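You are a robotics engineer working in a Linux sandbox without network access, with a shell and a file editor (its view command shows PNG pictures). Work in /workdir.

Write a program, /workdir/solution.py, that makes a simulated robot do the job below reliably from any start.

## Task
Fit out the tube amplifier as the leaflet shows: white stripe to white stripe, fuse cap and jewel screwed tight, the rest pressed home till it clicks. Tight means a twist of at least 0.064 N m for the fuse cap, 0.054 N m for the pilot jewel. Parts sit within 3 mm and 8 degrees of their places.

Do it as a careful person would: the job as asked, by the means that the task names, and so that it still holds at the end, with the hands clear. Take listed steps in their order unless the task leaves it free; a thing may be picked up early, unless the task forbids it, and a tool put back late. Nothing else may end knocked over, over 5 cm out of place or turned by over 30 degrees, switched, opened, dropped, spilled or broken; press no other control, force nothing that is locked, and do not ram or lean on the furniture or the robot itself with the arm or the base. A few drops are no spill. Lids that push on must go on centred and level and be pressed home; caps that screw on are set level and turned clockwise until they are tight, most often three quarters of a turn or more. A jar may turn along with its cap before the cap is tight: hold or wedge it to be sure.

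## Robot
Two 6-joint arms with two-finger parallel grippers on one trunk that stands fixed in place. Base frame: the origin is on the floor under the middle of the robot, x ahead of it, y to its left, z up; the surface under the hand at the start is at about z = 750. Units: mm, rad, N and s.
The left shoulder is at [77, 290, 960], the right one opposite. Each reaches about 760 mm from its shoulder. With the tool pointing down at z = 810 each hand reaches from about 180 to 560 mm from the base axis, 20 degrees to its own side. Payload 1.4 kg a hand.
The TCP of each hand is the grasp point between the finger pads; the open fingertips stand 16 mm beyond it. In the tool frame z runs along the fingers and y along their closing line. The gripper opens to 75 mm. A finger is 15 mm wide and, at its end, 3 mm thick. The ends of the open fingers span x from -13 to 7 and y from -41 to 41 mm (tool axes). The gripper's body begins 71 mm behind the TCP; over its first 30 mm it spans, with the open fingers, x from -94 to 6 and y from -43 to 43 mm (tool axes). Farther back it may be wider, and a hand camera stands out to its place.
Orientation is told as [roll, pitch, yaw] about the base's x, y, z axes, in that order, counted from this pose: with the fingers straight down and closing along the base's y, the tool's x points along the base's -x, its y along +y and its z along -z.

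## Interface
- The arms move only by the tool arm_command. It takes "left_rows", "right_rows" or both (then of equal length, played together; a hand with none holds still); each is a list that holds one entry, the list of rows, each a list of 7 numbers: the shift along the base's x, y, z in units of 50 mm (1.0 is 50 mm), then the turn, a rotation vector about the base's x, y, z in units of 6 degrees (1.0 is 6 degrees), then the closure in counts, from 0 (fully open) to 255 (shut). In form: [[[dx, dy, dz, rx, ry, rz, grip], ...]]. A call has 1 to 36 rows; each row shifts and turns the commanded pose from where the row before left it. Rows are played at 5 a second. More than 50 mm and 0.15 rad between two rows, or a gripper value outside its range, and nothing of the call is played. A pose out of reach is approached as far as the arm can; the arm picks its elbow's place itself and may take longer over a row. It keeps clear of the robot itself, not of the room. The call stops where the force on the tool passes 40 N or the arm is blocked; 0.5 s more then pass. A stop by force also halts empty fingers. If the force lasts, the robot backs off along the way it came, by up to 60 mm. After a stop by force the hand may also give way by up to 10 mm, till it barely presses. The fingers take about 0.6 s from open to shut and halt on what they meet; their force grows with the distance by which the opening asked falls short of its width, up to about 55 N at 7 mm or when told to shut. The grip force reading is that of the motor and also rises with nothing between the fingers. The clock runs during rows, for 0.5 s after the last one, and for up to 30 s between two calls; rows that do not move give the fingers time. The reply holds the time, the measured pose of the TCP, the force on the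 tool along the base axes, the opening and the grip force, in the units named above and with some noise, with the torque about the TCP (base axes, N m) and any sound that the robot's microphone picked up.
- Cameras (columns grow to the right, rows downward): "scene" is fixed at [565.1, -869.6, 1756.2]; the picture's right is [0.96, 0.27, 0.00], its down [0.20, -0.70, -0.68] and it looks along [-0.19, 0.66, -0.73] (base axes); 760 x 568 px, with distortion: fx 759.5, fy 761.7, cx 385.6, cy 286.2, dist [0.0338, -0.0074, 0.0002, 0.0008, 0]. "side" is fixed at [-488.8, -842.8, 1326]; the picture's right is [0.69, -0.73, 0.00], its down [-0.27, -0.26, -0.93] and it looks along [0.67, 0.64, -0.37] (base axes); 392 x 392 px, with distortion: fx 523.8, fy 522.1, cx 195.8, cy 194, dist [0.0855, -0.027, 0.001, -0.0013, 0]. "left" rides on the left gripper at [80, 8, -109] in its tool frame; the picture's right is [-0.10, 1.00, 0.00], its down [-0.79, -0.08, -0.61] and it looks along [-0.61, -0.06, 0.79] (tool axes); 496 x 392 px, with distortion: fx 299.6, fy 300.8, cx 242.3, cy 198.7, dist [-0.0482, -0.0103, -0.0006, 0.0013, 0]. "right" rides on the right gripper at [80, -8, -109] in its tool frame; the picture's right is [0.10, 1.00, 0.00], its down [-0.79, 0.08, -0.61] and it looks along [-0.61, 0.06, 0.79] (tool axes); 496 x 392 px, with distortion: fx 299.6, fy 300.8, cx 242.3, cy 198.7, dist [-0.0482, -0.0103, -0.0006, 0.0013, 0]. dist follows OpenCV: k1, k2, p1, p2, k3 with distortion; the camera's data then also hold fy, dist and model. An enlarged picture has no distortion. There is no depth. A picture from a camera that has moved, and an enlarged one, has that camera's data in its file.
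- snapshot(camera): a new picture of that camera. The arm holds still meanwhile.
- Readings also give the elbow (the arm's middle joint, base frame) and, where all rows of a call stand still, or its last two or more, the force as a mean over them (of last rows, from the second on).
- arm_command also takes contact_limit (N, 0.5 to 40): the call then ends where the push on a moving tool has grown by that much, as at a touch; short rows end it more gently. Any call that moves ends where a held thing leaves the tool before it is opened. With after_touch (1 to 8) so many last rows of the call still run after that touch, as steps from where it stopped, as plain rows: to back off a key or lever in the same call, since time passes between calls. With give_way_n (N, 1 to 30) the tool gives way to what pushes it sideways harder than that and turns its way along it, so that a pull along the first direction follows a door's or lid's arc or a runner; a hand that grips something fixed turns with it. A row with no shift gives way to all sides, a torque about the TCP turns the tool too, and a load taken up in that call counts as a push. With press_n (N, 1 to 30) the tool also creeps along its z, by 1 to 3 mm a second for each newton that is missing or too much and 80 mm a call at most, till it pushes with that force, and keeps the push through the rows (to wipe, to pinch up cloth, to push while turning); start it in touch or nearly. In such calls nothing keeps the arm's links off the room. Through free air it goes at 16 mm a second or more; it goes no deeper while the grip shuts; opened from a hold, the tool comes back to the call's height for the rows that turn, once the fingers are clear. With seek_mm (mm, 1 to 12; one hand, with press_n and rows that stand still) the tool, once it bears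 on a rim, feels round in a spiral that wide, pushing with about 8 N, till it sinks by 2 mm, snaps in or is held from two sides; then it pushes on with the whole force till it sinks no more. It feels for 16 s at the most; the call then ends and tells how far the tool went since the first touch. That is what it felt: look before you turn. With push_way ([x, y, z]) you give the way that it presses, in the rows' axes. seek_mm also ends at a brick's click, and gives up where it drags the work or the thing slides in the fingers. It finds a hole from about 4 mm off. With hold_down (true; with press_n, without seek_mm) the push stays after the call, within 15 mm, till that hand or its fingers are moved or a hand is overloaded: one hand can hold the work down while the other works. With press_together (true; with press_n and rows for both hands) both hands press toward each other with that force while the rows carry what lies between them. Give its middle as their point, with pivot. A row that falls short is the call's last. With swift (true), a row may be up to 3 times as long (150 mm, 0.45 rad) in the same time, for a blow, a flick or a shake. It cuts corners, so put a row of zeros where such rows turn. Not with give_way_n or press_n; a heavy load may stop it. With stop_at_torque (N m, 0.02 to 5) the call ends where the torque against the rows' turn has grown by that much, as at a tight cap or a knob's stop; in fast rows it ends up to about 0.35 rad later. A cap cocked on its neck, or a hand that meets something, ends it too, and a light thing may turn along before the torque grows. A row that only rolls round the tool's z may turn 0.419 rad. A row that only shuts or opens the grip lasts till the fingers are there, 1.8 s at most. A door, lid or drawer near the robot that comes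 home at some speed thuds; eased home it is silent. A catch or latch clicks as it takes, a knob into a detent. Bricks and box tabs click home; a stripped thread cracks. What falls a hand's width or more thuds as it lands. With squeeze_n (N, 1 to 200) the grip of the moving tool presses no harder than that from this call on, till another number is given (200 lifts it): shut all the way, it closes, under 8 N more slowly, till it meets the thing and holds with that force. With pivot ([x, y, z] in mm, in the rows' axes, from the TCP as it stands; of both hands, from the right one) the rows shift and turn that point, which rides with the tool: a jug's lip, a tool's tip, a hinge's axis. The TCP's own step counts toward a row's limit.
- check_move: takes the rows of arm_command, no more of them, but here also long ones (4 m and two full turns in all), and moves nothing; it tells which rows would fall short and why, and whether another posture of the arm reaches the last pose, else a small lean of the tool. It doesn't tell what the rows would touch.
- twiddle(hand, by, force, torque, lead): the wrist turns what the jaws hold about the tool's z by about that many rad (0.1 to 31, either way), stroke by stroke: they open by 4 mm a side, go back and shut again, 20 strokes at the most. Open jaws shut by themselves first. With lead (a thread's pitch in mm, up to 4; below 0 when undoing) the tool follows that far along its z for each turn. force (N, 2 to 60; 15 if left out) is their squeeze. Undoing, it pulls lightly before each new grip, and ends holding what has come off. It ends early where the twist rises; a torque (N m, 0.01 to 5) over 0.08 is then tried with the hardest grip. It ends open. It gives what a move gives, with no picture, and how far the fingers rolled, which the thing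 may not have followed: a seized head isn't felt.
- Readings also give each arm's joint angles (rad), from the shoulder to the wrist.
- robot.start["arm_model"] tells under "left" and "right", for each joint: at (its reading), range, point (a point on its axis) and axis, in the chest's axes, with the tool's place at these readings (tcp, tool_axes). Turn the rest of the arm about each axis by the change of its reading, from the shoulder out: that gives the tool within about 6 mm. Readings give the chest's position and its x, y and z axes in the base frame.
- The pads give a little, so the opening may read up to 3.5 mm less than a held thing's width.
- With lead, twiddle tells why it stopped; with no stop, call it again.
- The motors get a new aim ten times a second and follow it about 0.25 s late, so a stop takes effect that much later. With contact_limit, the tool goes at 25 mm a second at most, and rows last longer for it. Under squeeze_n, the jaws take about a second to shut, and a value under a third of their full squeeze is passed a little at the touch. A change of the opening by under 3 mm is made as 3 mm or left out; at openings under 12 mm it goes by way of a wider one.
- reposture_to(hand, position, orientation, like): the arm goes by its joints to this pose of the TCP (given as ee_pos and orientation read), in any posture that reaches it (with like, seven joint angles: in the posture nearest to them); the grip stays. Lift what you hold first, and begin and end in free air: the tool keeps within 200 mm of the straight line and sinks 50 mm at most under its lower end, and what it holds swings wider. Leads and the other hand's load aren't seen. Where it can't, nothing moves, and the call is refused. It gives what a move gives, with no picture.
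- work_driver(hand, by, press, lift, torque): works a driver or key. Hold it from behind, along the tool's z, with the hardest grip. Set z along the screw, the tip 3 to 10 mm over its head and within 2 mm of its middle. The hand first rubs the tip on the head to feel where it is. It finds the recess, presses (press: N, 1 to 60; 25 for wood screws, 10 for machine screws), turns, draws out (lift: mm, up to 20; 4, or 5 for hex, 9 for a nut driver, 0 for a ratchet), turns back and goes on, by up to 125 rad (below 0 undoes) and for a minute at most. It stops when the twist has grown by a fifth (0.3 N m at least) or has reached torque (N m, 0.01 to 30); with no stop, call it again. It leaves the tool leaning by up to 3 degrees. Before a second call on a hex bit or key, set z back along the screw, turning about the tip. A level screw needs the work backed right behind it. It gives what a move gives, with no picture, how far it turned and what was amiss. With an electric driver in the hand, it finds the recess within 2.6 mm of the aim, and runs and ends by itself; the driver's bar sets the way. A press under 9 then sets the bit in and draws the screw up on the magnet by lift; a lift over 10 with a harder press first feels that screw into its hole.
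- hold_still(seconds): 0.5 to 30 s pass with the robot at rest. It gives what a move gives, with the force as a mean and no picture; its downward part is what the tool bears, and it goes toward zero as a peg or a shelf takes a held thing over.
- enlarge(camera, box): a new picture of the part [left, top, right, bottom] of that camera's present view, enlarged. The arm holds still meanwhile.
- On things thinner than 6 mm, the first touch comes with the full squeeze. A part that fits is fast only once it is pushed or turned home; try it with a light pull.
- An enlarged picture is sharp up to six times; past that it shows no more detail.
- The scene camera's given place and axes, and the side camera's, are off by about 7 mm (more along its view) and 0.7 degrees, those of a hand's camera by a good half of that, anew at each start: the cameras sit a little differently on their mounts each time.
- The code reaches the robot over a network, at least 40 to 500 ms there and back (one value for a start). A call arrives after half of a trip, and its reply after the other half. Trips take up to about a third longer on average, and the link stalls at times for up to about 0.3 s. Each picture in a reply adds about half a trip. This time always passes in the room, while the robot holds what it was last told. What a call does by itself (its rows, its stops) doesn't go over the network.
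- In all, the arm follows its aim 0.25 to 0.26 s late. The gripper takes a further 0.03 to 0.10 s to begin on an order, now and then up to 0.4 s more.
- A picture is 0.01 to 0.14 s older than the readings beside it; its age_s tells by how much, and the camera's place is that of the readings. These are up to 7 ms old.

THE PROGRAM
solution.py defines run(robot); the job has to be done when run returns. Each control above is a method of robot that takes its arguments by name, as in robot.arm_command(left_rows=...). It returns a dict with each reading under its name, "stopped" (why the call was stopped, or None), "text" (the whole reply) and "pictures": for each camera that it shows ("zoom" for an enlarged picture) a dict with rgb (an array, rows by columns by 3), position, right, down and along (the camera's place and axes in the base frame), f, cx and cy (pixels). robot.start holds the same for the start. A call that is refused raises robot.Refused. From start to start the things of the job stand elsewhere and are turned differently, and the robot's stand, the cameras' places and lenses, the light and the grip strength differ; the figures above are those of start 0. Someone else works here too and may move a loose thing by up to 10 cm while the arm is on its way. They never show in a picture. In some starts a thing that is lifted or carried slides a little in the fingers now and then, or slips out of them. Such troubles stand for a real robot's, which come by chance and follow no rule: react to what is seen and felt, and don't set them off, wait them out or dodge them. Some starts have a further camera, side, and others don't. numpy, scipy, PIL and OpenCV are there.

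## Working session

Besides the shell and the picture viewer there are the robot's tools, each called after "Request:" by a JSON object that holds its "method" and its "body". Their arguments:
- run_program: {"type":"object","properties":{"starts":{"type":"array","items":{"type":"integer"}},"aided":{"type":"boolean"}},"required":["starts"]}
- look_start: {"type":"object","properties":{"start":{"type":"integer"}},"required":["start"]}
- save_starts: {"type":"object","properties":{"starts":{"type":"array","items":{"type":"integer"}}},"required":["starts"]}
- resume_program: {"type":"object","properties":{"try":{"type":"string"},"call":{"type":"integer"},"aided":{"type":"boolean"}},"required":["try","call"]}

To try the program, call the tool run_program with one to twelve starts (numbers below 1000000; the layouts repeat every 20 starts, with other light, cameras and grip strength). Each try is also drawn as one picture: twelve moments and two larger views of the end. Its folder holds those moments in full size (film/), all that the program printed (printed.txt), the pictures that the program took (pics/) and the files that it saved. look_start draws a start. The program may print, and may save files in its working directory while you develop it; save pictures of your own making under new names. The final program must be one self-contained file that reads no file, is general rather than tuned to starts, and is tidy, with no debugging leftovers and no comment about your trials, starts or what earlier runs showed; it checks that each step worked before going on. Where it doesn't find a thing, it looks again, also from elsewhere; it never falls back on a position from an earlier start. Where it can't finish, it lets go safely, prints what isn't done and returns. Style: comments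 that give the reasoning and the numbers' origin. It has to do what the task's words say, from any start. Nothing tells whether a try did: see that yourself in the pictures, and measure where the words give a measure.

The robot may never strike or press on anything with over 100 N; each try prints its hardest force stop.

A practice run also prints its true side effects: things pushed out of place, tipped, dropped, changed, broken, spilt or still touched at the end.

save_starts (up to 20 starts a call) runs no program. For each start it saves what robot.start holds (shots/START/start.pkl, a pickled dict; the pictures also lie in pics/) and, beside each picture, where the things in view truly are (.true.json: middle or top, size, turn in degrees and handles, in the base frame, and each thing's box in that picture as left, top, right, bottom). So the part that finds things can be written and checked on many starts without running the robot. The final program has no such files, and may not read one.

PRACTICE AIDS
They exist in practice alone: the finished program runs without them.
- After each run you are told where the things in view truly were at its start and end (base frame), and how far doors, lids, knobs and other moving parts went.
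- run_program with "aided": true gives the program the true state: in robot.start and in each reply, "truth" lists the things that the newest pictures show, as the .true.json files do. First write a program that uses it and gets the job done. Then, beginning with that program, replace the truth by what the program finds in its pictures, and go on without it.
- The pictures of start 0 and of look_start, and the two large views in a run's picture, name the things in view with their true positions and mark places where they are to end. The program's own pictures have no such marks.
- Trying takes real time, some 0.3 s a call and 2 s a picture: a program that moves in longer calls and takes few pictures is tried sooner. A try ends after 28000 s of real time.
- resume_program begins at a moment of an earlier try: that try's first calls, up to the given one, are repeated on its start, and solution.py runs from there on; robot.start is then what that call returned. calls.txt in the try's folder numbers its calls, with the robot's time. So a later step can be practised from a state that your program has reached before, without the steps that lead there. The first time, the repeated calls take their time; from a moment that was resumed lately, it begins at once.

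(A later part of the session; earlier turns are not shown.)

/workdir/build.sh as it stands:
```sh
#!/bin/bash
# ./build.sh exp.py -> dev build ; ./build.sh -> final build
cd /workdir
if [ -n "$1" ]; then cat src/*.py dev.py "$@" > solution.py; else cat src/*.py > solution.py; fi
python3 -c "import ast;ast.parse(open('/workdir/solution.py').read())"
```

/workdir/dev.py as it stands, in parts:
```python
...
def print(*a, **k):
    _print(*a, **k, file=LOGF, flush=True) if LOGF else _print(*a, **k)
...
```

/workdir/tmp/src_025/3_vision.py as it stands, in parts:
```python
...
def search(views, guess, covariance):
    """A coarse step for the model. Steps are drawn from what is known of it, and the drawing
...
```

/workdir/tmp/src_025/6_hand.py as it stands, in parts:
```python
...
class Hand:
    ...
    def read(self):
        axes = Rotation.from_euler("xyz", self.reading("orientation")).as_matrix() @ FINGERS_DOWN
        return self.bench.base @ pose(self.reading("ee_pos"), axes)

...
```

```bash
cd /workdir && cat exp.py && cat dev.py | head -60 && cat summ.py && ./build.sh exp.py; ls runs | tail -8; df -h . | tail -1
```

```text
def main(robot):
    _run(robot)

# ======================= development only =======================
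import pickle, os, time, traceback
np.set_printoptions(precision=2, suppress=True, linewidth=200)
class Rec:
    def __init__(s, robot):
        s.robot = robot; s.start = robot.start; s.log = []; s.Refused = robot.Refused
    def __getattr__(s, name):
        def f(**kw):
            t = time.time(); r = getattr(s.robot, name)(**kw); r['real'] = time.time() - t
            for p in r.get('pictures', {}).values(): p['n'] = len(s.log) + 1
            s.log.append((name, kw, r)); return r
        return f
    def save(s):
        L = [(n, kw, {k: ({c: {a: b for a, b in p.items() if a != 'rgb'} for c, p in v.items()} if k == 'pictures' else v) for k, v in r.items()}) for n, kw, r in s.log]
        pickle.dump((s.start, L), open('log.pkl', 'wb'))
REC = None
_print = print; LOGF = None
def print(*a, **k):
    _print(*a, **k, file=LOGF, flush=True) if LOGF else _print(*a, **k)
def deg(step): return np.r_[step[:3], np.degrees(step[3:])]
OVER = [0]
def overlay(views, placing, tag, out='.'):
    ims = []
    for pic, pts, ways in views:
        im = cv2.resize(np.clip(pic.rgb[..., ::-1], 0, 255).astype(np.uint8), None, fx=1.5, fy=1.5, interpolation=cv2.INTER_CUBIC)
        for u in pic.project(carry(placing, pts)):
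            cv2.circle(im, tuple(np.round(((u + .5) * 1.5 - .5) * 16).astype(int)), 12, (0, 255, 0), -1, cv2.LINE_AA, 4)
        ims.append(im)
    H = max(i.shape[0] for i in ims)
    ims = [np.pad(i, ((0, H - i.shape[0]), (0, 0), (0, 0))) for i in ims][:4]
    OVER[0] += 1
    cv2.imwrite(f'{out}/ov{OVER[0]:03d}_{tag}.jpg', np.hstack(ims), [cv2.IMWRITE_JPEG_QUALITY, 88])
_fit = fit
OUT = '.'; VERB = True; DRAW = True
def fit(edges_in_view, guess, covariance, coarse=True):
    import sys
    t = time.time(); r = _fit(edges_in_view, guess, covariance, coarse)
    who = sys._getframe(1).f_code.co_name + '/' + sys._getframe(2).f_code.co_name
    placing = guess @ moved(np.eye(4), r.step)
    if DRAW: overlay(edges_in_view(placing), placing, who.replace('/', '-'), OUT)
    sd = deg(np.sqrt(np.diag(inv(r.information + inv(covariance)))))
    if VERB: print(f'   fit ov{OVER[0]:03d} #{len(REC.log) if REC else 0} {who} step {deg(r.step)} sd {sd} share {r.share:.2f} n {r.count} {time.time() - t:.1f}s')
    return r
def show(h, tag=''):
    r = h.reply; T = h.tool
    e = np.degrees(Rotation.from_matrix(T[:3, :3] @ FINGERS_DOWN).as_euler('xyz'))
    print(f"#{len(REC.log)} {tag} t {r['time_s']} tool {T[:3, 3]} {e} F {h.reading('force')} T {h.reading('wrist_torque')} op {h.reading('opening')} gf {h.reading('gripper_force')} {r['stopped'] or ''}")
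def said(h):
    print('   SAID:', ' | '.join(l for l in h.reply['text'].split('\n') if not l.startswith(('left_', 'right_', 'chest', 'time_s'))))
TRUE_PARTS = [('fuse', 388, 195), ('fuse cap', 328, 195), ('jewel', 328, 257)] + [('knob', 328, y) for y in (-235, -297, -359)] + \
    [('preamp tube', 392, y) for y in (-235, -297, -359)] + [('shield', 456, y) for y in (-235, -297, -359)] + \
    [('power tube', 454, 257), ('power tube', 454, 319), ('filter can', 388, 319), ('rectifier', 454, 195)]
KINDS = {k.name: k for k, _ in LEAFLET}
def true_bench():
    b = Bench(pose((392, -20, 759.8))); parts = []
    for k, x, y in TRUE_PARTS:
        t = Thing(KINDS[k].standing, pose((x - 392, y + 20, 0)), KINDS[k]); parts.append(t); b.things.append(t)
    return b, parts
CUR = [None]
import sys, re, glob
def parts(d):
    txt = open(d + '/dev.txt').read(); return txt.split('=====')
AB = {'fuse': 'Fu', 'fuse cap': 'Cap', 'jewel': 'Jw', 'knob': 'K', 'preamp tube': 'V', 'shield': 'S', 'power tube': 'P', 'filter can': 'Can', 'rectifier': 'R'}
PUSHES = (4, 10, 15, 20, 24, 28, 32, 36, 40)
for d in sorted(sum([glob.glob(f'/workdir/runs/{int(a.split(":")[0]):03d}_start{(a.split(":") + ["*"])[1]}') for a in sys.argv[1:]], [])):
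    head, *P = parts(d); out = []
    for p in P:
        name = re.match(r' (.*?) (left|right)', p).group(1)
        att = len(re.findall(r'^#\d+ enter<bring', p, re.M)); circ = len(re.findall(r'^#\d+ feel<enter', p, re.M))
        s = f'{AB[name]}:{(att + 1) // 2}/{circ}'
        pr = re.findall(r'^#\d+ push<press.*F \[\S+ \S+ (\S+)\].*op \S+ (.*)$', p, re.M)
        for f, h in pr:
            if 'snap' in h: s += f' {f}N'
        if len(re.findall(r'regrip<press', p)): s += ' RETRY'
        if name in ('fuse cap', 'jewel'):
            r = re.findall(r'^#\d+ roll<screw.*$', p, re.M); s += ' ' + ''.join('T' if 'torque' in x else '.' for x in r)
        c = re.findall(r'check step \[(.*?)\].*share (\S+)', p)
        if c:
            v = [float(x) for x in c[-1][0].split()]
            if len(c) > 1 or float(c[-1][1]) < 0.55 or max(map(abs, v[:3])) > 1.2: s += f' chk{len(c)}({c[-1][1]} z{v[2]:.1f})'
        for t in re.findall(r'^TROUBLE (.*)', p, re.M): s += f' !!{t[:60]}'
        for t in re.findall(r'op \S+ (thud|crack|\w+) ', p):
            if t not in ('snap',): s += f' <{t}>'
        if 'DONE' not in p: s += ' NOTDONE'
        out.append(s)
    print(d.split('/')[-1], re.findall(r'SURVEY (\d+)', head), re.findall(r'^TROUBLE (.*)', head, re.M) or '', ' | '.join(out), re.findall(r'real time (\d+)', P[-1] if P else head), 'CRASH' if 'Traceback' in open(d + '/dev.txt').read() else '')
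025_start83
025_start84
025_start85
025_start86
025_start87
026_start80
027_start80
028_start80
/dev/vda        252G   14G   68G  17% /
```

Request:
{"method": "run_program", "body": {"starts": [88,89,90,91,92,93,94,95,96,97,98,99]}}

```text
start 88: the program ran to its end; ended at 1417 s after 1012 calls; force stops 0; side effects: none; picture: runs/029_start88/film.png
truly, at the start (base frame, mm): mains fuse middle [388.0, 195.0, 776.0], turned -90.0 degrees; fuse cap middle [328.0, 195.0, 770.0], turned -90.0 degrees; pilot jewel middle [328.0, 257.0, 770.0], turned -90.0 degrees; amplifier knob middle [328.0, -235.0, 768.0], turned -90.0 degrees; amplifier knob middle [328.0, -297.0, 768.0], turned -90.0 degrees; amplifier knob middle [328.0, -359.0, 768.0], turned -90.0 degrees; preamp tube middle [392.0, -235.0, 788.0], turned -90.0 degrees; preamp tube middle [392.0, -297.0, 788.0], turned -90.0 degrees; preamp tube middle [392.0, -359.0, 788.0], turned -90.0 degrees; tube shield middle [456.0, -235.0, 791.0], turned -90.0 degrees; tube shield middle [456.0, -297.0, 791.0], turned -90.0 degrees; tube shield middle [456.0, -359.0, 791.0], turned -90.0 degrees; rectifier tube middle [454.0, 195.0, 810.0], turned -90.0 degrees; power tube middle [454.0, 257.0, 806.0], turned -90.0 degrees; power tube middle [454.0, 319.0, 806.0], turned -90.0 degrees; filter can middle [388.0, 319.0, 800.0], turned -90.0 degrees
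truly, at the end (base frame, mm): fuse cap middle [344.0, 60.0, 831.0], turned -90.0 degrees; pilot jewel middle [336.0, 6.0, 815.0], turned -90.0 degrees; amplifier knob middle [338.0, -154.0, 816.0], turned -90.0 degrees; amplifier knob middle [338.0, -102.0, 816.0], turned -90.0 degrees; amplifier knob middle [338.0, -50.0, 816.0], turned -90.0 degrees; preamp tube middle [384.0, 10.0, 836.0], turned -91.0 degrees; preamp tube middle [384.0, -50.0, 836.0], turned -90.0 degrees; preamp tube middle [384.0, -110.0, 836.0], turned -90.0 degrees; tube shield middle [384.0, 10.0, 837.0], turned -90.0 degrees; tube shield middle [384.0, -50.0, 837.0], turned -90.0 degrees; tube shield middle [384.0, -110.0, 837.0], turned -90.0 degrees; rectifier tube middle [436.0, 42.0, 855.0], turned -90.0 degrees; power tube middle [436.0, -20.0, 851.0], turned -91.0 degrees; power tube middle [436.0, -82.0, 851.0], turned -91.0 degrees; filter can middle [366.0, 110.0, 845.0], turned -90.0 degrees; paper roll middle [575.0, 155.0, 778.0], turned 180.0 degrees

start 89: the program ran to its end; ended at 1255 s after 1006 calls; force stops 0; side effects: none; picture: runs/029_start89/film.png
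truly, at the start (base frame, mm): mains fuse middle [388.0, 195.0, 776.0], turned -90.0 degrees; fuse cap middle [328.0, 195.0, 770.0], turned -90.0 degrees; pilot jewel middle [328.0, 257.0, 770.0], turned -90.0 degrees; amplifier knob middle [328.0, -235.0, 768.0], turned -90.0 degrees; amplifier knob middle [328.0, -297.0, 768.0], turned -90.0 degrees; amplifier knob middle [328.0, -359.0, 768.0], turned -90.0 degrees; preamp tube middle [392.0, -235.0, 788.0], turned -90.0 degrees; preamp tube middle [392.0, -297.0, 788.0], turned -90.0 degrees; preamp tube middle [392.0, -359.0, 788.0], turned -90.0 degrees; tube shield middle [456.0, -235.0, 791.0], turned -90.0 degrees; tube shield middle [456.0, -297.0, 791.0], turned -90.0 degrees; tube shield middle [456.0, -359.0, 791.0], turned -90.0 degrees; rectifier tube middle [454.0, 195.0, 810.0], turned -90.0 degrees; power tube middle [454.0, 257.0, 806.0], turned -90.0 degrees; power tube middle [454.0, 319.0, 806.0], turned -90.0 degrees; filter can middle [388.0, 319.0, 800.0], turned -90.0 degrees
truly, at the end (base frame, mm): fuse cap middle [344.0, 60.0, 831.0], turned -90.0 degrees; pilot jewel middle [336.0, 6.0, 815.0], turned -90.0 degrees; amplifier knob middle [338.0, -154.0, 816.0], turned -89.0 degrees; amplifier knob middle [338.0, -102.0, 816.0], turned -90.0 degrees; amplifier knob middle [338.0, -50.0, 816.0], turned -90.0 degrees; preamp tube middle [384.0, 10.0, 836.0], turned -90.0 degrees; preamp tube middle [384.0, -50.0, 836.0], turned -90.0 degrees; preamp tube middle [384.0, -110.0, 836.0], turned -90.0 degrees; tube shield middle [384.0, 10.0, 837.0], turned -90.0 degrees; tube shield middle [384.0, -50.0, 837.0], turned -90.0 degrees; tube shield middle [384.0, -110.0, 837.0], turned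 -90.0 degrees; rectifier tube middle [436.0, 42.0, 855.0], turned -91.0 degrees; power tube middle [436.0, -20.0, 851.0], turned -91.0 degrees; power tube middle [436.0, -82.0, 851.0], turned -91.0 degrees; filter can middle [366.0, 110.0, 845.0], turned -90.0 degrees; paper roll middle [575.0, 155.0, 778.0], turned 180.0 degrees

start 90: the program ran to its end; ended at 1284 s after 1022 calls; force stops 0; side effects: none; picture: runs/029_start90/film.png
truly, at the start (base frame, mm): mains fuse middle [388.0, 195.0, 776.0], turned -90.0 degrees; fuse cap middle [328.0, 195.0, 770.0], turned -90.0 degrees; pilot jewel middle [328.0, 257.0, 770.0], turned -90.0 degrees; amplifier knob middle [328.0, -235.0, 768.0], turned -90.0 degrees; amplifier knob middle [328.0, -297.0, 768.0], turned -90.0 degrees; amplifier knob middle [328.0, -359.0, 768.0], turned -90.0 degrees; preamp tube middle [392.0, -235.0, 788.0], turned -90.0 degrees; preamp tube middle [392.0, -297.0, 788.0], turned -90.0 degrees; preamp tube middle [392.0, -359.0, 788.0], turned -90.0 degrees; tube shield middle [456.0, -235.0, 791.0], turned -90.0 degrees; tube shield middle [456.0, -297.0, 791.0], turned -90.0 degrees; tube shield middle [456.0, -359.0, 791.0], turned -90.0 degrees; rectifier tube middle [454.0, 195.0, 810.0], turned -90.0 degrees; power tube middle [454.0, 257.0, 806.0], turned -90.0 degrees; power tube middle [454.0, 319.0, 806.0], turned -90.0 degrees; filter can middle [388.0, 319.0, 800.0], turned -90.0 degrees
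truly, at the end (base frame, mm): fuse cap middle [344.0, 60.0, 831.0], turned -90.0 degrees; pilot jewel middle [336.0, 6.0, 815.0], turned -90.0 degrees; amplifier knob middle [338.0, -154.0, 816.0], turned -89.0 degrees; amplifier knob middle [338.0, -102.0, 816.0], turned -90.0 degrees; amplifier knob middle [338.0, -50.0, 816.0], turned -90.0 degrees; preamp tube middle [384.0, 10.0, 836.0], turned -90.0 degrees; preamp tube middle [384.0, -50.0, 836.0], turned -90.0 degrees; preamp tube middle [384.0, -110.0, 836.0], turned -90.0 degrees; tube shield middle [384.0, 10.0, 837.0], turned -90.0 degrees; tube shield middle [384.0, -50.0, 837.0], turned -90.0 degrees; tube shield middle [384.0, -110.0, 837.0], turned -90.0 degrees; rectifier tube middle [436.0, 42.0, 855.0], turned -90.0 degrees; power tube middle [436.0, -20.0, 851.0], turned -91.0 degrees; power tube middle [436.0, -82.0, 851.0], turned -91.0 degrees; filter can middle [366.0, 110.0, 845.0], turned -90.0 degrees; paper roll middle [575.0, 155.0, 778.0], turned 180.0 degrees

start 91: the program ran to its end; ended at 1401 s after 1035 calls; force stops 0; side effects: none; picture: runs/029_start91/film.png
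truly, at the start (base frame, mm): mains fuse middle [388.0, 195.0, 776.0], turned -90.0 degrees; fuse cap middle [328.0, 195.0, 770.0], turned -90.0 degrees; pilot jewel middle [328.0, 257.0, 770.0], turned -90.0 degrees; amplifier knob middle [328.0, -235.0, 768.0], turned -90.0 degrees; amplifier knob middle [328.0, -297.0, 768.0], turned -90.0 degrees; amplifier knob middle [328.0, -359.0, 768.0], turned -90.0 degrees; preamp tube middle [392.0, -235.0, 788.0], turned -90.0 degrees; preamp tube middle [392.0, -297.0, 788.0], turned -90.0 degrees; preamp tube middle [392.0, -359.0, 788.0], turned -90.0 degrees; tube shield middle [456.0, -235.0, 791.0], turned -90.0 degrees; tube shield middle [456.0, -297.0, 791.0], turned -90.0 degrees; tube shield middle [456.0, -359.0, 791.0], turned -90.0 degrees; rectifier tube middle [454.0, 195.0, 810.0], turned -90.0 degrees; power tube middle [454.0, 257.0, 806.0], turned -90.0 degrees; power tube middle [454.0, 319.0, 806.0], turned -90.0 degrees; filter can middle [388.0, 319.0, 800.0], turned -90.0 degrees
truly, at the end (base frame, mm): fuse cap middle [344.0, 60.0, 831.0], turned -89.0 degrees; pilot jewel middle [336.0, 6.0, 815.0], turned -90.0 degrees; amplifier knob middle [338.0, -154.0, 816.0], turned -90.0 degrees; amplifier knob middle [338.0, -102.0, 816.0], turned -90.0 degrees; amplifier knob middle [338.0, -50.0, 816.0], turned -90.0 degrees; preamp tube middle [384.0, 10.0, 836.0], turned -90.0 degrees; preamp tube middle [384.0, -50.0, 836.0], turned -90.0 degrees; preamp tube middle [384.0, -110.0, 836.0], turned -90.0 degrees; tube shield middle [384.0, 10.0, 837.0], turned -90.0 degrees; tube shield middle [384.0, -50.0, 837.0], turned -90.0 degrees; tube shield middle [384.0, -110.0, 837.0], turned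 -90.0 degrees; rectifier tube middle [436.0, 42.0, 855.0], turned -90.0 degrees; power tube middle [436.0, -82.0, 851.0], turned -91.0 degrees; power tube middle [436.0, -20.0, 851.0], turned -91.0 degrees; filter can middle [366.0, 110.0, 845.0], turned -90.0 degrees; amplifier leaflet middle [599.0, -186.0, 881.0], turned -88.0 degrees

start 92: the program ran to its end; ended at 1132 s after 1014 calls; force stops 0; side effects: none; picture: runs/029_start92/film.png
truly, at the start (base frame, mm): mains fuse middle [388.0, 195.0, 776.0], turned -90.0 degrees; fuse cap middle [328.0, 195.0, 770.0], turned -90.0 degrees; pilot jewel middle [328.0, 257.0, 770.0], turned -90.0 degrees; amplifier knob middle [328.0, -235.0, 768.0], turned -90.0 degrees; amplifier knob middle [328.0, -297.0, 768.0], turned -90.0 degrees; amplifier knob middle [328.0, -359.0, 768.0], turned -90.0 degrees; preamp tube middle [392.0, -235.0, 788.0], turned -90.0 degrees; preamp tube middle [392.0, -297.0, 788.0], turned -90.0 degrees; preamp tube middle [392.0, -359.0, 788.0], turned -90.0 degrees; tube shield middle [456.0, -235.0, 791.0], turned -90.0 degrees; tube shield middle [456.0, -297.0, 791.0], turned -90.0 degrees; tube shield middle [456.0, -359.0, 791.0], turned -90.0 degrees; rectifier tube middle [454.0, 195.0, 810.0], turned -90.0 degrees; power tube middle [454.0, 257.0, 806.0], turned -90.0 degrees; power tube middle [454.0, 319.0, 806.0], turned -90.0 degrees; filter can middle [388.0, 319.0, 800.0], turned -90.0 degrees
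truly, at the end (base frame, mm): fuse cap middle [344.0, 60.0, 831.0], turned -90.0 degrees; pilot jewel middle [336.0, 6.0, 815.0], turned -90.0 degrees; amplifier knob middle [338.0, -154.0, 816.0], turned -90.0 degrees; amplifier knob middle [338.0, -102.0, 816.0], turned -90.0 degrees; amplifier knob middle [338.0, -50.0, 816.0], turned -90.0 degrees; preamp tube middle [384.0, 10.0, 836.0], turned -90.0 degrees; preamp tube middle [384.0, -50.0, 836.0], turned -90.0 degrees; preamp tube middle [384.0, -110.0, 836.0], turned -90.0 degrees; tube shield middle [384.0, 10.0, 837.0], turned -91.0 degrees; tube shield middle [384.0, -50.0, 837.0], turned -90.0 degrees; tube shield middle [384.0, -110.0, 837.0], turned -90.0 degrees; rectifier tube middle [436.0, 42.0, 855.0], turned -91.0 degrees; power tube middle [436.0, -20.0, 851.0], turned -91.0 degrees; power tube middle [436.0, -82.0, 851.0], turned -91.0 degrees; filter can middle [366.0, 110.0, 845.0], turned -90.0 degrees; paper roll middle [575.0, 155.0, 778.0], turned 180.0 degrees

start 93: the program ran to its end; ended at 1271 s after 1014 calls; force stops 0; side effects: none; picture: runs/029_start93/film.png
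truly, at the start (base frame, mm): mains fuse middle [388.0, 195.0, 776.0], turned -90.0 degrees; fuse cap middle [328.0, 195.0, 770.0], turned -90.0 degrees; pilot jewel middle [328.0, 257.0, 770.0], turned -90.0 degrees; amplifier knob middle [328.0, -235.0, 768.0], turned -90.0 degrees; amplifier knob middle [328.0, -297.0, 768.0], turned -90.0 degrees; amplifier knob middle [328.0, -359.0, 768.0], turned -90.0 degrees; preamp tube middle [392.0, -235.0, 788.0], turned -90.0 degrees; preamp tube middle [392.0, -297.0, 788.0], turned -90.0 degrees; preamp tube middle [392.0, -359.0, 788.0], turned -90.0 degrees; tube shield middle [456.0, -235.0, 791.0], turned -90.0 degrees; tube shield middle [456.0, -297.0, 791.0], turned -90.0 degrees; tube shield middle [456.0, -359.0, 791.0], turned -90.0 degrees; rectifier tube middle [454.0, 195.0, 810.0], turned -90.0 degrees; power tube middle [454.0, 257.0, 806.0], turned -90.0 degrees; power tube middle [454.0, 319.0, 806.0], turned -90.0 degrees; filter can middle [388.0, 319.0, 800.0], turned -90.0 degrees
truly, at the end (base frame, mm): fuse cap middle [344.0, 60.0, 831.0], turned -90.0 degrees; pilot jewel middle [336.0, 6.0, 815.0], turned -90.0 degrees; amplifier knob middle [338.0, -154.0, 816.0], turned -90.0 degrees; amplifier knob middle [338.0, -102.0, 816.0], turned -90.0 degrees; amplifier knob middle [338.0, -50.0, 816.0], turned -90.0 degrees; preamp tube middle [384.0, 10.0, 836.0], turned -91.0 degrees; preamp tube middle [384.0, -50.0, 836.0], turned -90.0 degrees; preamp tube middle [384.0, -110.0, 836.0], turned -90.0 degrees; tube shield middle [384.0, 10.0, 837.0], turned -90.0 degrees; tube shield middle [384.0, -50.0, 837.0], turned -91.0 degrees; tube shield middle [384.0, -110.0, 837.0], turned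 -90.0 degrees; rectifier tube middle [436.0, 42.0, 855.0], turned -91.0 degrees; power tube middle [436.0, -82.0, 851.0], turned -90.0 degrees; power tube middle [436.0, -20.0, 851.0], turned -90.0 degrees; filter can middle [366.0, 110.0, 845.0], turned -90.0 degrees; paper roll middle [575.0, 155.0, 778.0], turned 180.0 degrees

start 94: the program ran to its end; ended at 1433 s after 1029 calls; force stops 0; side effects: none; picture: runs/029_start94/film.png
truly, at the start (base frame, mm): mains fuse middle [388.0, 195.0, 776.0], turned -90.0 degrees; fuse cap middle [328.0, 195.0, 770.0], turned -90.0 degrees; pilot jewel middle [328.0, 257.0, 770.0], turned -90.0 degrees; amplifier knob middle [328.0, -235.0, 768.0], turned -90.0 degrees; amplifier knob middle [328.0, -297.0, 768.0], turned -90.0 degrees; amplifier knob middle [328.0, -359.0, 768.0], turned -90.0 degrees; preamp tube middle [392.0, -235.0, 788.0], turned -90.0 degrees; preamp tube middle [392.0, -297.0, 788.0], turned -90.0 degrees; preamp tube middle [392.0, -359.0, 788.0], turned -90.0 degrees; tube shield middle [456.0, -235.0, 791.0], turned -90.0 degrees; tube shield middle [456.0, -297.0, 791.0], turned -90.0 degrees; tube shield middle [456.0, -359.0, 791.0], turned -90.0 degrees; rectifier tube middle [454.0, 195.0, 810.0], turned -90.0 degrees; power tube middle [454.0, 257.0, 806.0], turned -90.0 degrees; power tube middle [454.0, 319.0, 806.0], turned -90.0 degrees; filter can middle [388.0, 319.0, 800.0], turned -90.0 degrees
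truly, at the end (base frame, mm): fuse cap middle [344.0, 60.0, 831.0], turned -90.0 degrees; pilot jewel middle [336.0, 6.0, 815.0], turned -90.0 degrees; amplifier knob middle [338.0, -154.0, 816.0], turned -90.0 degrees; amplifier knob middle [338.0, -102.0, 816.0], turned -91.0 degrees; amplifier knob middle [338.0, -50.0, 816.0], turned -90.0 degrees; preamp tube middle [384.0, 10.0, 836.0], turned -90.0 degrees; preamp tube middle [384.0, -50.0, 836.0], turned -90.0 degrees; preamp tube middle [384.0, -110.0, 836.0], turned -91.0 degrees; tube shield middle [384.0, 10.0, 837.0], turned -90.0 degrees; tube shield middle [384.0, -50.0, 837.0], turned -90.0 degrees; tube shield middle [384.0, -110.0, 837.0], turned -90.0 degrees; rectifier tube middle [436.0, 42.0, 855.0], turned -90.0 degrees; power tube middle [436.0, -20.0, 851.0], turned -91.0 degrees; power tube middle [436.0, -82.0, 851.0], turned -92.0 degrees; filter can middle [366.0, 110.0, 845.0], turned -90.0 degrees; amplifier chassis middle [392.0, -20.0, 811.0], turned -90.0 degrees

start 95: the program ran to its end; ended at 1737 s after 1052 calls; force stops 0; side effects: none; picture: runs/029_start95/film.png
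truly, at the start (base frame, mm): mains fuse middle [388.0, 195.0, 776.0], turned -90.0 degrees; fuse cap middle [328.0, 195.0, 770.0], turned -90.0 degrees; pilot jewel middle [328.0, 257.0, 770.0], turned -90.0 degrees; amplifier knob middle [328.0, -235.0, 768.0], turned -90.0 degrees; amplifier knob middle [328.0, -297.0, 768.0], turned -90.0 degrees; amplifier knob middle [328.0, -359.0, 768.0], turned -90.0 degrees; preamp tube middle [392.0, -235.0, 788.0], turned -90.0 degrees; preamp tube middle [392.0, -297.0, 788.0], turned -90.0 degrees; preamp tube middle [392.0, -359.0, 788.0], turned -90.0 degrees; tube shield middle [456.0, -235.0, 791.0], turned -90.0 degrees; tube shield middle [456.0, -297.0, 791.0], turned -90.0 degrees; tube shield middle [456.0, -359.0, 791.0], turned -90.0 degrees; rectifier tube middle [454.0, 195.0, 810.0], turned -90.0 degrees; power tube middle [454.0, 257.0, 806.0], turned -90.0 degrees; power tube middle [454.0, 319.0, 806.0], turned -90.0 degrees; filter can middle [388.0, 319.0, 800.0], turned -90.0 degrees
truly, at the end (base frame, mm): fuse cap middle [344.0, 60.0, 831.0], turned -90.0 degrees; pilot jewel middle [336.0, 6.0, 815.0], turned -90.0 degrees; amplifier knob middle [338.0, -102.0, 816.0], turned -90.0 degrees; amplifier knob middle [338.0, -50.0, 816.0], turned -89.0 degrees; amplifier knob middle [338.0, -154.0, 816.0], turned -92.0 degrees; preamp tube middle [384.0, 10.0, 836.0], turned -90.0 degrees; preamp tube middle [384.0, -50.0, 836.0], turned -90.0 degrees; preamp tube middle [384.0, -110.0, 836.0], turned -90.0 degrees; tube shield middle [384.0, 10.0, 837.0], turned -90.0 degrees; tube shield middle [384.0, -50.0, 837.0], turned -90.0 degrees; tube shield middle [384.0, -110.0, 837.0], turned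 -90.0 degrees; rectifier tube middle [436.0, 42.0, 855.0], turned -90.0 degrees; power tube middle [436.0, -20.0, 851.0], turned -91.0 degrees; power tube middle [436.0, -82.0, 851.0], turned -91.0 degrees; filter can middle [366.0, 110.0, 845.0], turned -90.0 degrees; paper roll middle [575.0, 155.0, 778.0], turned 180.0 degrees
TROUBLE the knob is not where it stood 293

start 96: the program ran to its end; ended at 1186 s after 1062 calls; force stops 0; side effects: none; picture: runs/029_start96/film.png
truly, at the start (base frame, mm): mains fuse middle [388.0, 195.0, 776.0], turned -90.0 degrees; fuse cap middle [328.0, 195.0, 770.0], turned -90.0 degrees; pilot jewel middle [328.0, 257.0, 770.0], turned -90.0 degrees; amplifier knob middle [328.0, -235.0, 768.0], turned -90.0 degrees; amplifier knob middle [328.0, -297.0, 768.0], turned -90.0 degrees; amplifier knob middle [328.0, -359.0, 768.0], turned -90.0 degrees; preamp tube middle [392.0, -235.0, 788.0], turned -90.0 degrees; preamp tube middle [392.0, -297.0, 788.0], turned -90.0 degrees; preamp tube middle [392.0, -359.0, 788.0], turned -90.0 degrees; tube shield middle [456.0, -235.0, 791.0], turned -90.0 degrees; tube shield middle [456.0, -297.0, 791.0], turned -90.0 degrees; tube shield middle [456.0, -359.0, 791.0], turned -90.0 degrees; rectifier tube middle [454.0, 195.0, 810.0], turned -90.0 degrees; power tube middle [454.0, 257.0, 806.0], turned -90.0 degrees; power tube middle [454.0, 319.0, 806.0], turned -90.0 degrees; filter can middle [388.0, 319.0, 800.0], turned -90.0 degrees
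truly, at the end (base frame, mm): fuse cap middle [344.0, 60.0, 831.0], turned -109.0 degrees; pilot jewel middle [336.0, 6.0, 815.0], turned -90.0 degrees; amplifier knob middle [338.0, -154.0, 816.0], turned -90.0 degrees; amplifier knob middle [338.0, -102.0, 816.0], turned -91.0 degrees; amplifier knob middle [338.0, -50.0, 816.0], turned -90.0 degrees; preamp tube middle [384.0, 10.0, 836.0], turned -90.0 degrees; preamp tube middle [384.0, -50.0, 836.0], turned -90.0 degrees; preamp tube middle [384.0, -110.0, 836.0], turned -90.0 degrees; tube shield middle [384.0, 10.0, 837.0], turned -90.0 degrees; tube shield middle [384.0, -50.0, 837.0], turned -90.0 degrees; tube shield middle [384.0, -110.0, 837.0], turned -91.0 degrees; rectifier tube middle [436.0, 42.0, 855.0], turned -91.0 degrees; power tube middle [436.0, -20.0, 851.0], turned -91.0 degrees; power tube middle [436.0, -82.0, 851.0], turned -91.0 degrees; filter can middle [366.0, 110.0, 845.0], turned -90.0 degrees; paper roll middle [575.0, 155.0, 778.0], turned 180.0 degrees
TROUBLE the knob is not where it stood 407

start 97: the program ran to its end; ended at 1221 s after 1061 calls; force stops 0; side effects: none; picture: runs/029_start97/film.png
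truly, at the start (base frame, mm): mains fuse middle [388.0, 195.0, 776.0], turned -90.0 degrees; fuse cap middle [328.0, 195.0, 770.0], turned -90.0 degrees; pilot jewel middle [328.0, 257.0, 770.0], turned -90.0 degrees; amplifier knob middle [328.0, -235.0, 768.0], turned -90.0 degrees; amplifier knob middle [328.0, -297.0, 768.0], turned -90.0 degrees; amplifier knob middle [328.0, -359.0, 768.0], turned -90.0 degrees; preamp tube middle [392.0, -235.0, 788.0], turned -90.0 degrees; preamp tube middle [392.0, -297.0, 788.0], turned -90.0 degrees; preamp tube middle [392.0, -359.0, 788.0], turned -90.0 degrees; tube shield middle [456.0, -235.0, 791.0], turned -90.0 degrees; tube shield middle [456.0, -297.0, 791.0], turned -90.0 degrees; tube shield middle [456.0, -359.0, 791.0], turned -90.0 degrees; rectifier tube middle [454.0, 195.0, 810.0], turned -90.0 degrees; power tube middle [454.0, 257.0, 806.0], turned -90.0 degrees; power tube middle [454.0, 319.0, 806.0], turned -90.0 degrees; filter can middle [388.0, 319.0, 800.0], turned -90.0 degrees
truly, at the end (base frame, mm): fuse cap middle [344.0, 60.0, 831.0], turned -111.0 degrees; pilot jewel middle [336.0, 6.0, 815.0], turned -90.0 degrees; amplifier knob middle [338.0, -154.0, 816.0], turned -90.0 degrees; amplifier knob middle [338.0, -102.0, 816.0], turned -90.0 degrees; amplifier knob middle [338.0, -50.0, 816.0], turned -90.0 degrees; preamp tube middle [384.0, 10.0, 836.0], turned -90.0 degrees; preamp tube middle [384.0, -50.0, 836.0], turned -90.0 degrees; preamp tube middle [384.0, -110.0, 836.0], turned -90.0 degrees; tube shield middle [384.0, 10.0, 837.0], turned -90.0 degrees; tube shield middle [384.0, -50.0, 837.0], turned -90.0 degrees; tube shield middle [384.0, -110.0, 837.0], turned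 -91.0 degrees; rectifier tube middle [436.0, 42.0, 855.0], turned -90.0 degrees; power tube middle [436.0, -82.0, 851.0], turned -90.0 degrees; power tube middle [436.0, -20.0, 851.0], turned -92.0 degrees; filter can middle [366.0, 110.0, 845.0], turned -90.0 degrees; paper roll middle [575.0, 155.0, 778.0], turned 180.0 degrees

start 98: the program ran to its end; ended at 1276 s after 1002 calls; force stops 0; side effects: none; picture: runs/029_start98/film.png
truly, at the start (base frame, mm): mains fuse middle [388.0, 195.0, 776.0], turned -90.0 degrees; fuse cap middle [328.0, 195.0, 770.0], turned -90.0 degrees; pilot jewel middle [328.0, 257.0, 770.0], turned -90.0 degrees; amplifier knob middle [328.0, -235.0, 768.0], turned -90.0 degrees; amplifier knob middle [328.0, -297.0, 768.0], turned -90.0 degrees; amplifier knob middle [328.0, -359.0, 768.0], turned -90.0 degrees; preamp tube middle [392.0, -235.0, 788.0], turned -90.0 degrees; preamp tube middle [392.0, -297.0, 788.0], turned -90.0 degrees; preamp tube middle [392.0, -359.0, 788.0], turned -90.0 degrees; tube shield middle [456.0, -235.0, 791.0], turned -90.0 degrees; tube shield middle [456.0, -297.0, 791.0], turned -90.0 degrees; tube shield middle [456.0, -359.0, 791.0], turned -90.0 degrees; rectifier tube middle [454.0, 195.0, 810.0], turned -90.0 degrees; power tube middle [454.0, 257.0, 806.0], turned -90.0 degrees; power tube middle [454.0, 319.0, 806.0], turned -90.0 degrees; filter can middle [388.0, 319.0, 800.0], turned -90.0 degrees
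truly, at the end (base frame, mm): pilot jewel middle [336.0, 6.0, 815.0], turned -90.0 degrees; amplifier knob middle [338.0, -154.0, 816.0], turned -90.0 degrees; amplifier knob middle [338.0, -102.0, 816.0], turned -90.0 degrees; amplifier knob middle [338.0, -50.0, 816.0], turned -90.0 degrees; preamp tube middle [384.0, 10.0, 836.0], turned -90.0 degrees; preamp tube middle [384.0, -50.0, 836.0], turned -90.0 degrees; preamp tube middle [384.0, -110.0, 836.0], turned -90.0 degrees; tube shield middle [384.0, 10.0, 837.0], turned -90.0 degrees; tube shield middle [384.0, -50.0, 837.0], turned -90.0 degrees; tube shield middle [384.0, -110.0, 837.0], turned -90.0 degrees; rectifier tube middle [436.0, 42.0, 855.0], turned -90.0 degrees; power tube middle [436.0, -20.0, 851.0], turned -91.0 degrees; power tube middle [436.0, -82.0, 851.0], turned -91.0 degrees; filter can middle [366.0, 110.0, 845.0], turned -90.0 degrees; paper roll middle [575.0, 155.0, 778.0], turned 180.0 degrees; amplifier chassis middle [392.0, -20.0, 811.0], turned -90.0 degrees

start 99: the program ran to its end; ended at 1135 s after 1028 calls; force stops 0; side effects: none; picture: runs/029_start99/film.png
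truly, at the start (base frame, mm): mains fuse middle [388.0, 195.0, 776.0], turned -90.0 degrees; fuse cap middle [328.0, 195.0, 770.0], turned -90.0 degrees; pilot jewel middle [328.0, 257.0, 770.0], turned -90.0 degrees; amplifier knob middle [328.0, -235.0, 768.0], turned -90.0 degrees; amplifier knob middle [328.0, -297.0, 768.0], turned -90.0 degrees; amplifier knob middle [328.0, -359.0, 768.0], turned -90.0 degrees; preamp tube middle [392.0, -235.0, 788.0], turned -90.0 degrees; preamp tube middle [392.0, -297.0, 788.0], turned -90.0 degrees; preamp tube middle [392.0, -359.0, 788.0], turned -90.0 degrees; tube shield middle [456.0, -235.0, 791.0], turned -90.0 degrees; tube shield middle [456.0, -297.0, 791.0], turned -90.0 degrees; tube shield middle [456.0, -359.0, 791.0], turned -90.0 degrees; rectifier tube middle [454.0, 195.0, 810.0], turned -90.0 degrees; power tube middle [454.0, 257.0, 806.0], turned -90.0 degrees; power tube middle [454.0, 319.0, 806.0], turned -90.0 degrees; filter can middle [388.0, 319.0, 800.0], turned -90.0 degrees
truly, at the end (base frame, mm): fuse cap middle [344.0, 60.0, 831.0], turned -90.0 degrees; pilot jewel middle [336.0, 6.0, 815.0], turned -90.0 degrees; amplifier knob middle [338.0, -154.0, 816.0], turned -90.0 degrees; amplifier knob middle [338.0, -102.0, 816.0], turned -90.0 degrees; amplifier knob middle [338.0, -50.0, 816.0], turned -90.0 degrees; preamp tube middle [384.0, 10.0, 836.0], turned -90.0 degrees; preamp tube middle [384.0, -50.0, 836.0], turned -90.0 degrees; preamp tube middle [384.0, -110.0, 836.0], turned -90.0 degrees; tube shield middle [384.0, 10.0, 837.0], turned -90.0 degrees; tube shield middle [384.0, -50.0, 837.0], turned -91.0 degrees; tube shield middle [384.0, -110.0, 837.0], turned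 -91.0 degrees; rectifier tube middle [436.0, 42.0, 855.0], turned -90.0 degrees; power tube middle [436.0, -82.0, 851.0], turned -90.0 degrees; power tube middle [436.0, -20.0, 851.0], turned -90.0 degrees; filter can middle [366.0, 110.0, 845.0], turned -91.0 degrees; paper roll middle [575.0, 155.0, 778.0], turned 180.0 degrees
```

```bash
cd /workdir; python3 summ.py 29; tail -qn1 runs/029_start*/printed.txt; for s in 96 88; do echo "--- $s"; python3 - <<E
import re
t=open('runs/029_start$s/dev.txt').read().split('=====')[2]
for l in t.split('\n'):
    if l.startswith('#') and re.search('enter|feel|push|roll|shut<take',l): print(l[:190])
E
done
```

```text
029_start88 ['16']  Fu:1/3 | Cap:1/4 ......TT. | Jw:1/0 .....TT. | K:1/1 27N | K:1/1 14N | K:1/0 19N | V:1/1 17N | V:1/1 14N | V:1/1 18N | S:1/9 22N | S:1/3 25N | S:1/6 21N | P:1/1 15N | P:1/0 13N | Can:1/1 17N | R:1/4 11N ['2285'] 
029_start89 ['16']  Fu:1/1 | Cap:1/2 ......TT. | Jw:1/0 .....TT. | K:1/6 23N | K:1/1 22N | K:1/0 19N | V:1/0 15N | V:1/1 13N | V:1/0 8N | S:1/0 19N | S:1/5 14N | S:1/1 22N | P:1/2 8N | P:1/1 17N | Can:1/1 18N | R:1/3 26N ['2032'] 
029_start90 ['16']  Fu:1/0 | Cap:1/2 ......TT. | Jw:1/1 .....TT. | K:1/1 26N | K:1/0 22N | K:1/1 24N | V:1/0 14N | V:1/1 15N | V:1/1 20N | S:1/0 20N | S:1/9 19N | S:1/3 25N | P:1/0 18N | P:1/0 15N | Can:1/0 21N | R:1/1 22N ['2104'] 
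029_start91 ['16']  Fu:1/1 | Cap:1/3 ......TT. | Jw:1/1 .....TT. | K:1/3 19N | K:1/0 22N | K:1/12 24N | V:1/0 15N | V:1/0 24N | V:1/1 15N | S:1/6 29N | S:1/1 29N | S:1/0 25N | P:1/0 12N | P:1/0 15N | Can:1/1 23N | R:1/0 22N ['2278'] 
029_start92 ['16']  Fu:1/4 | Cap:1/3 ......TT. | Jw:1/0 .....TT. | K:1/0 24N | K:1/0 25N | K:1/1 19N | V:1/1 18N | V:1/0 22N | V:1/0 15N | S:1/1 19N | S:1/0 19N | S:1/1 28N | P:1/0 25N | P:1/0 13N | Can:1/0 18N | R:1/0 19N ['1984'] 
029_start93 ['16']  Fu:1/0 | Cap:1/2 ......TT. | Jw:1/1 .....TT. | K:1/2 5N | K:1/2 26N | K:1/1 13N | V:1/1 14N | V:1/2 14N | V:1/1 18N | S:1/1 18N | S:1/1 18N | S:1/1 14N | P:1/1 17N | P:1/3 22N | Can:1/1 31N | R:1/0 13N ['2092'] 
029_start94 ['16']  Fu:1/0 | Cap:1/0 ......TT. | Jw:1/0 .....TT. | K:1/1 21N | K:1/2 17N | K:1/14 16N | V:1/0 16N | V:1/0 23N | V:1/1 26N | S:1/6 28N | S:1/3 19N | S:1/0 18N | P:1/0 21N | P:1/1 13N | Can:1/1 22N | R:1/1 18N ['2269'] 
029_start95 ['16']  Fu:1/1 | Cap:1/6 ......TT. | Jw:1/1 .....TT. | K:0/0 !!the knob is not where it stood NOTDONE | K:1/1 18N | K:1/1 24N | K:1/1 17N | V:1/1 13N | V:1/1 22N | V:1/1 14N | S:1/0 19N | S:1/4 23N | S:1/4 18N | P:1/0 21N | P:1/0 24N | Can:1/1 25N | R:1/0 20N ['2561'] 
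029_start96 ['16']  Fu:1/1 | Cap:1/5 ......TT. | Jw:1/1 .....TT. | K:1/0 19N | K:1/1 20N | K:0/0 !!the knob is not where it stood NOTDONE | K:1/1 19N | V:1/0 11N | V:1/0 16N | V:1/1 24N | S:1/4 23N | S:1/0 21N | S:1/0 24N | P:1/1 10N | P:1/1 14N | Can:1/0 22N | R:1/0 22N ['1956'] 
029_start97 ['16']  Fu:1/3 | Cap:2/25 ......TT. | Jw:1/0 .....TT. | K:1/1 22N | K:1/0 23N | K:1/5 14N | V:1/0 25N | V:1/0 16N | V:1/1 26N | S:1/8 4N | S:1/2 23N | S:1/0 28N | P:1/1 14N | P:1/2 4N | Can:1/1 22N | R:1/0 9N ['2087'] 
029_start98 ['16']  Fu:1/1 | Cap:1/0 ......TT. | Jw:1/1 .....TT. | K:1/0 19N | K:1/4 15N | K:1/1 17N | V:1/0 19N | V:1/0 22N | V:1/1 13N | S:1/0 20N | S:1/1 21N | S:1/3 23N | P:1/0 22N | P:1/1 18N | Can:1/1 24N | R:1/1 20N ['2106'] 
029_start99 ['16']  Fu:1/1 | Cap:1/4 ......TT. | Jw:1/1 .....TT. | K:1/4 26N | K:1/0 20N | K:1/0 21N | V:1/0 22N | V:1/0 15N | V:1/0 23N | S:1/1 19N | S:1/2 23N | S:1/1 23N | P:1/1 12N | P:1/1 20N | Can:1/1 21N | R:1/2 19N ['1949'] 
TROUBLE the knob is not where it stood 293
TROUBLE the knob is not where it stood 407
--- 96
#120 set_opening<shut<take t137 grip [-0.1 -0.1 1.0] [-0.1 -0.3 -0.4] lag [1 0 1] F [-1 0 1] Tz -0.03 op 23.0  
#142 go<come_down<enter t154 part [0.4 1.0 32.9] [0.1 -0.1 0.1] lag [-0 0 -2] F [3 -3 0] Tz 0.02 op 23.0  
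#146 go<come_down<enter t156 part [0.9 -0.2 31.9] [0.0 -0.1 0.1] lag [-1 1 -3] F [0 -0 1] Tz 0.05 op 23.0  
#147 go<come_down<enter t157 part [-0.6 0.0 28.9] [0.0 -0.1 0.1] lag [-0 1 -3] F [0 1 1] Tz 0.01 op 23.0  
#148 go<come_down<enter t158 part [-0.2 0.5 25.7] [0.1 -0.0 0.1] lag [0 0 -2] F [-1 -0 -0] Tz 0.04 op 23.0  
#152 go<come_down<enter t161 part [-0.7 0.5 25.4] [0.1 0.2 -0.4] lag [1 -0 -3] F [-1 -0 0] Tz 0.01 op 23.0  
#153 go<come_down<enter t162 part [-0.0 -0.5 23.7] [-0.2 0.2 -0.1] lag [1 0 -3] F [0 -1 0] Tz -0.01 op 23.0  
#154 enter<bring<bring t163 part [0.6 -1.1 21.9] [-0.3 0.1 -0.1] lag [0 1 -5] F [0 -0 4] Tz 0.03 op 23.0  
#155 feel<enter<bring t164 part [0.8 -0.3 21.9] [-0.6 -0.3 -0.2] lag [-4 7 -6] F [1 -2 2] Tz 0.03 op 23.0  
#156 feel<enter<bring t165 part [0.0 -1.1 22.1] [-0.9 -0.8 -0.1] lag [-7 7 -7] F [2 -1 2] Tz 0.01 op 23.0  
#157 feel<enter<bring t166 part [-0.0 2.1 21.6] [-0.7 -0.4 -0.2] lag [-1 8 -6] F [-2 -0 2] Tz 0.01 op 23.0  
#158 feel<enter<bring t168 part [-1.4 -1.7 21.8] [0.4 0.4 -0.1] lag [2 -2 -6] F [-2 1 1] Tz -0.03 op 23.0  
#159 feel<enter<bring t169 part [0.1 0.8 19.4] [-0.3 0.5 -0.5] lag [1 8 -4] F [1 -4 1] Tz -0.02 op 23.0  
#160 push<fasten<fasten t170 part [-0.7 -0.3 18.6] [-0.3 0.5 -0.2] lag [-3 7 -13] F [-0 1 6] Tz 0.00 op 23.0  
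#161 roll<screw<fasten t179 part [-0.6 -1.5 19.7] [0.5 -0.5 -164.0] lag [1 1 -6] F [1 -2 4] Tz 0.01 op 23.0  
#163 roll<regrip<screw t186 tool [-48.2 80.6 81.0] [0.5 -0.0 75.0] lag [1 -0 2] F [-2 3 -1] Tz -0.04 op 35.0  
#170 roll<screw<fasten t201 part [-1.0 -2.0 17.8] [0.1 -1.1 -179.8] lag [1 2 0] F [1 -1 0] Tz 0.04 op 23.0  
#172 roll<regrip<screw t208 tool [-47.3 79.6 83.7] [0.1 -0.2 74.9] lag [-1 0 2] F [2 -1 -0] Tz -0.04 op 35.0  
#175 roll<screw<fasten t219 part [-1.2 -2.0 17.7] [0.1 -0.9 -179.5] lag [1 2 0] F [2 -2 -0] Tz 0.07 op 23.0  
#177 roll<regrip<screw t226 tool [-48.1 78.8 84.3] [0.1 0.1 74.9] lag [0 1 2] F [2 0 -0] Tz -0.06 op 35.0  
#180 roll<screw<fasten t238 part [-1.0 -2.0 17.6] [-0.4 -0.8 -179.3] lag [1 2 2] F [2 -2 3] Tz 0.05 op 23.0  
#182 roll<regrip<screw t244 tool [-47.4 78.9 85.1] [-0.0 0.1 75.0] lag [-0 2 2] F [1 -1 -1] Tz -0.02 op 35.0  
#185 roll<screw<fasten t254 part [-1.1 -2.0 17.6] [-0.0 -0.6 -179.1] lag [1 3 1] F [2 -2 0] Tz 0.03 op 22.9  
#187 roll<regrip<screw t261 tool [-47.9 79.4 84.4] [0.2 -0.2 75.0] lag [0 2 2] F [1 -0 0] Tz -0.01 op 34.9  
#189 roll<screw<fasten t272 part [-1.2 -1.9 18.0] [-0.5 -0.3 -179.3] lag [1 3 2] F [0 -1 0] Tz 0.07 op 22.9  
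#191 roll<regrip<screw t279 tool [-48.0 78.1 85.1] [0.2 -0.1 74.9] lag [0 3 2] F [-1 1 0] Tz -0.04 op 34.9  
#194 roll<screw<fasten t284 part [-0.4 -1.6 17.6] [-0.1 0.4 -45.1] lag [0 0 0] F [2 -0 2] Tz -0.04 op 22.9  stopped in row 8 (left hand): the torque grew by the amount asked; the commanded p
#196 roll<regrip<screw t287 tool [-48.9 81.8 85.3] [0.1 -0.0 75.0] lag [1 0 2] F [2 -1 -0] Tz -0.03 op 34.9  
#199 roll<screw<fasten t291 part [0.6 0.2 17.5] [0.0 0.1 -6.9] lag [0 0 0] F [0 -1 1] Tz -0.05 op 22.8  stopped in row 3 (left hand): the torque grew by the amount asked; the commanded pose 
#200 roll<screw<fasten t293 part [2.8 1.4 17.7] [0.1 -0.6 -43.3] lag [-2 -1 1] F [-5 3 -0] Tz 0.35 op 22.8  
--- 88
#119 set_opening<shut<take t171 grip [-0.3 -0.3 0.4] [0.2 0.1 0.0] lag [2 -1 -0] F [-2 1 0] Tz 0.03 op 23.0  
#141 go<come_down<enter t194 part [0.7 -0.4 33.0] [0.1 0.0 0.0] lag [-0 -1 -1] F [2 -0 1] Tz -0.04 op 23.0  
#145 go<come_down<enter t198 part [-0.2 0.4 30.6] [0.0 0.0 -0.1] lag [0 -1 -0] F [1 -0 0] Tz 0.01 op 23.0  
#146 go<come_down<enter t199 part [0.6 -0.2 30.0] [-0.2 -0.3 -0.1] lag [-0 -1 -2] F [1 0 -1] Tz -0.03 op 23.0  
#147 go<come_down<enter t200 part [0.1 -0.3 27.7] [-0.2 0.0 0.0] lag [-0 -1 -3] F [-1 1 0] Tz -0.01 op 23.0  
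#151 go<come_down<enter t204 part [-0.3 -0.3 25.0] [-0.1 -0.0 0.0] lag [-0 -1 -3] F [-0 1 1] Tz 0.00 op 23.0  
#152 go<come_down<enter t205 part [-0.4 0.2 23.6] [0.3 -0.1 0.0] lag [0 -1 -3] F [-1 2 1] Tz -0.01 op 23.0  
#153 enter<bring<bring t206 part [0.4 -0.7 21.3] [0.2 -0.2 0.0] lag [-0 -0 -5] F [1 0 3] Tz -0.02 op 23.0  
#154 feel<enter<bring t208 part [0.4 1.2 21.3] [-0.1 -0.5 -0.2] lag [-4 4 -6] F [0 -0 2] Tz 0.03 op 23.0  
#155 feel<enter<bring t209 part [-2.1 -0.3 21.3] [0.1 -0.2 -0.0] lag [-3 -2 -6] F [-2 2 1] Tz 0.00 op 23.0  
#156 feel<enter<bring t211 part [0.1 1.3 21.1] [0.6 0.7 -0.4] lag [3 -0 -5] F [-3 1 2] Tz 0.01 op 23.0  
#157 feel<enter<bring t212 part [-0.7 -0.3 18.5] [0.9 0.8 -0.3] lag [1 -4 -2] F [-0 2 2] Tz -0.02 op 23.0  
#158 push<fasten<fasten t214 part [-0.0 1.1 17.5] [0.6 0.1 -0.2] lag [-5 5 -12] F [1 -0 6] Tz -0.02 op 23.0  
#159 roll<screw<fasten t222 part [-0.0 -1.2 18.8] [0.3 1.4 -164.2] lag [-0 -0 -4] F [0 -1 2] Tz 0.04 op 23.0  
#161 roll<regrip<screw t229 tool [-48.9 80.5 82.1] [0.6 -0.2 74.3] lag [1 -2 1] F [1 -1 1] Tz -0.02 op 35.1  
#166 roll<screw<fasten t244 part [-0.9 -1.6 17.1] [-0.1 -0.3 -180.0] lag [1 0 -1] F [-1 0 2] Tz 0.03 op 23.0  
#168 roll<regrip<screw t251 tool [-48.0 80.1 83.3] [0.3 -0.1 74.8] lag [1 -1 1] F [2 0 -0] Tz -0.02 op 34.9  
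#171 roll<screw<fasten t262 part [-0.9 -1.1 17.5] [0.1 -0.3 -179.8] lag [1 0 -1] F [1 -2 1] Tz 0.05 op 23.0  
#173 roll<regrip<screw t270 tool [-47.3 80.9 83.6] [0.1 0.1 74.9] lag [-0 -2 1] F [5 -3 -1] Tz -0.08 op 34.9  
#176 roll<screw<fasten t283 part [-1.0 -0.9 17.5] [-0.2 0.3 -179.0] lag [1 -0 1] F [1 -2 0] Tz 0.06 op 23.0  
#178 roll<regrip<screw t290 tool [-47.6 79.4 83.9] [0.2 -0.1 74.7] lag [0 -1 2] F [1 -1 0] Tz -0.01 op 34.9  
#181 roll<screw<fasten t304 part [-1.0 -1.0 17.7] [0.5 -0.2 -179.8] lag [1 0 0] F [-1 2 1] Tz 0.03 op 22.9  
#183 roll<regrip<screw t311 tool [-48.2 80.2 84.3] [0.1 -0.1 74.8] lag [0 -1 2] F [2 0 -0] Tz -0.07 op 34.7  
#185 roll<screw<fasten t321 part [-1.2 -0.8 17.7] [-0.3 0.1 -179.8] lag [0 -0 2] F [3 -2 1] Tz 0.06 op 22.9  
#187 roll<regrip<screw t328 tool [-47.0 80.1 83.8] [0.1 0.0 75.2] lag [-1 -1 2] F [2 -0 0] Tz -0.03 op 34.9  
#190 roll<screw<fasten t333 part [0.9 0.4 17.2] [0.1 0.0 -21.5] lag [0 0 0] F [1 -0 0] Tz -0.14 op 22.9  stopped in row 4 (left hand): the torque grew by the amount asked; the commanded pose
#192 roll<regrip<screw t336 tool [-48.1 80.5 84.6] [0.3 -0.1 75.6] lag [0 -1 2] F [2 -0 -0] Tz -0.02 op 34.7  
#194 roll<screw<fasten t339 part [0.4 0.5 17.2] [0.2 0.0 -3.2] lag [0 0 0] F [2 -1 2] Tz -0.09 op 22.9  stopped in row 3 (left hand): the torque grew by the amount asked; the commanded pose 
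#195 roll<screw<fasten t341 part [2.4 0.6 17.6] [-0.1 -0.6 -39.9] lag [-2 -2 2] F [-4 4 -0] Tz 0.33 op 22.9  
```

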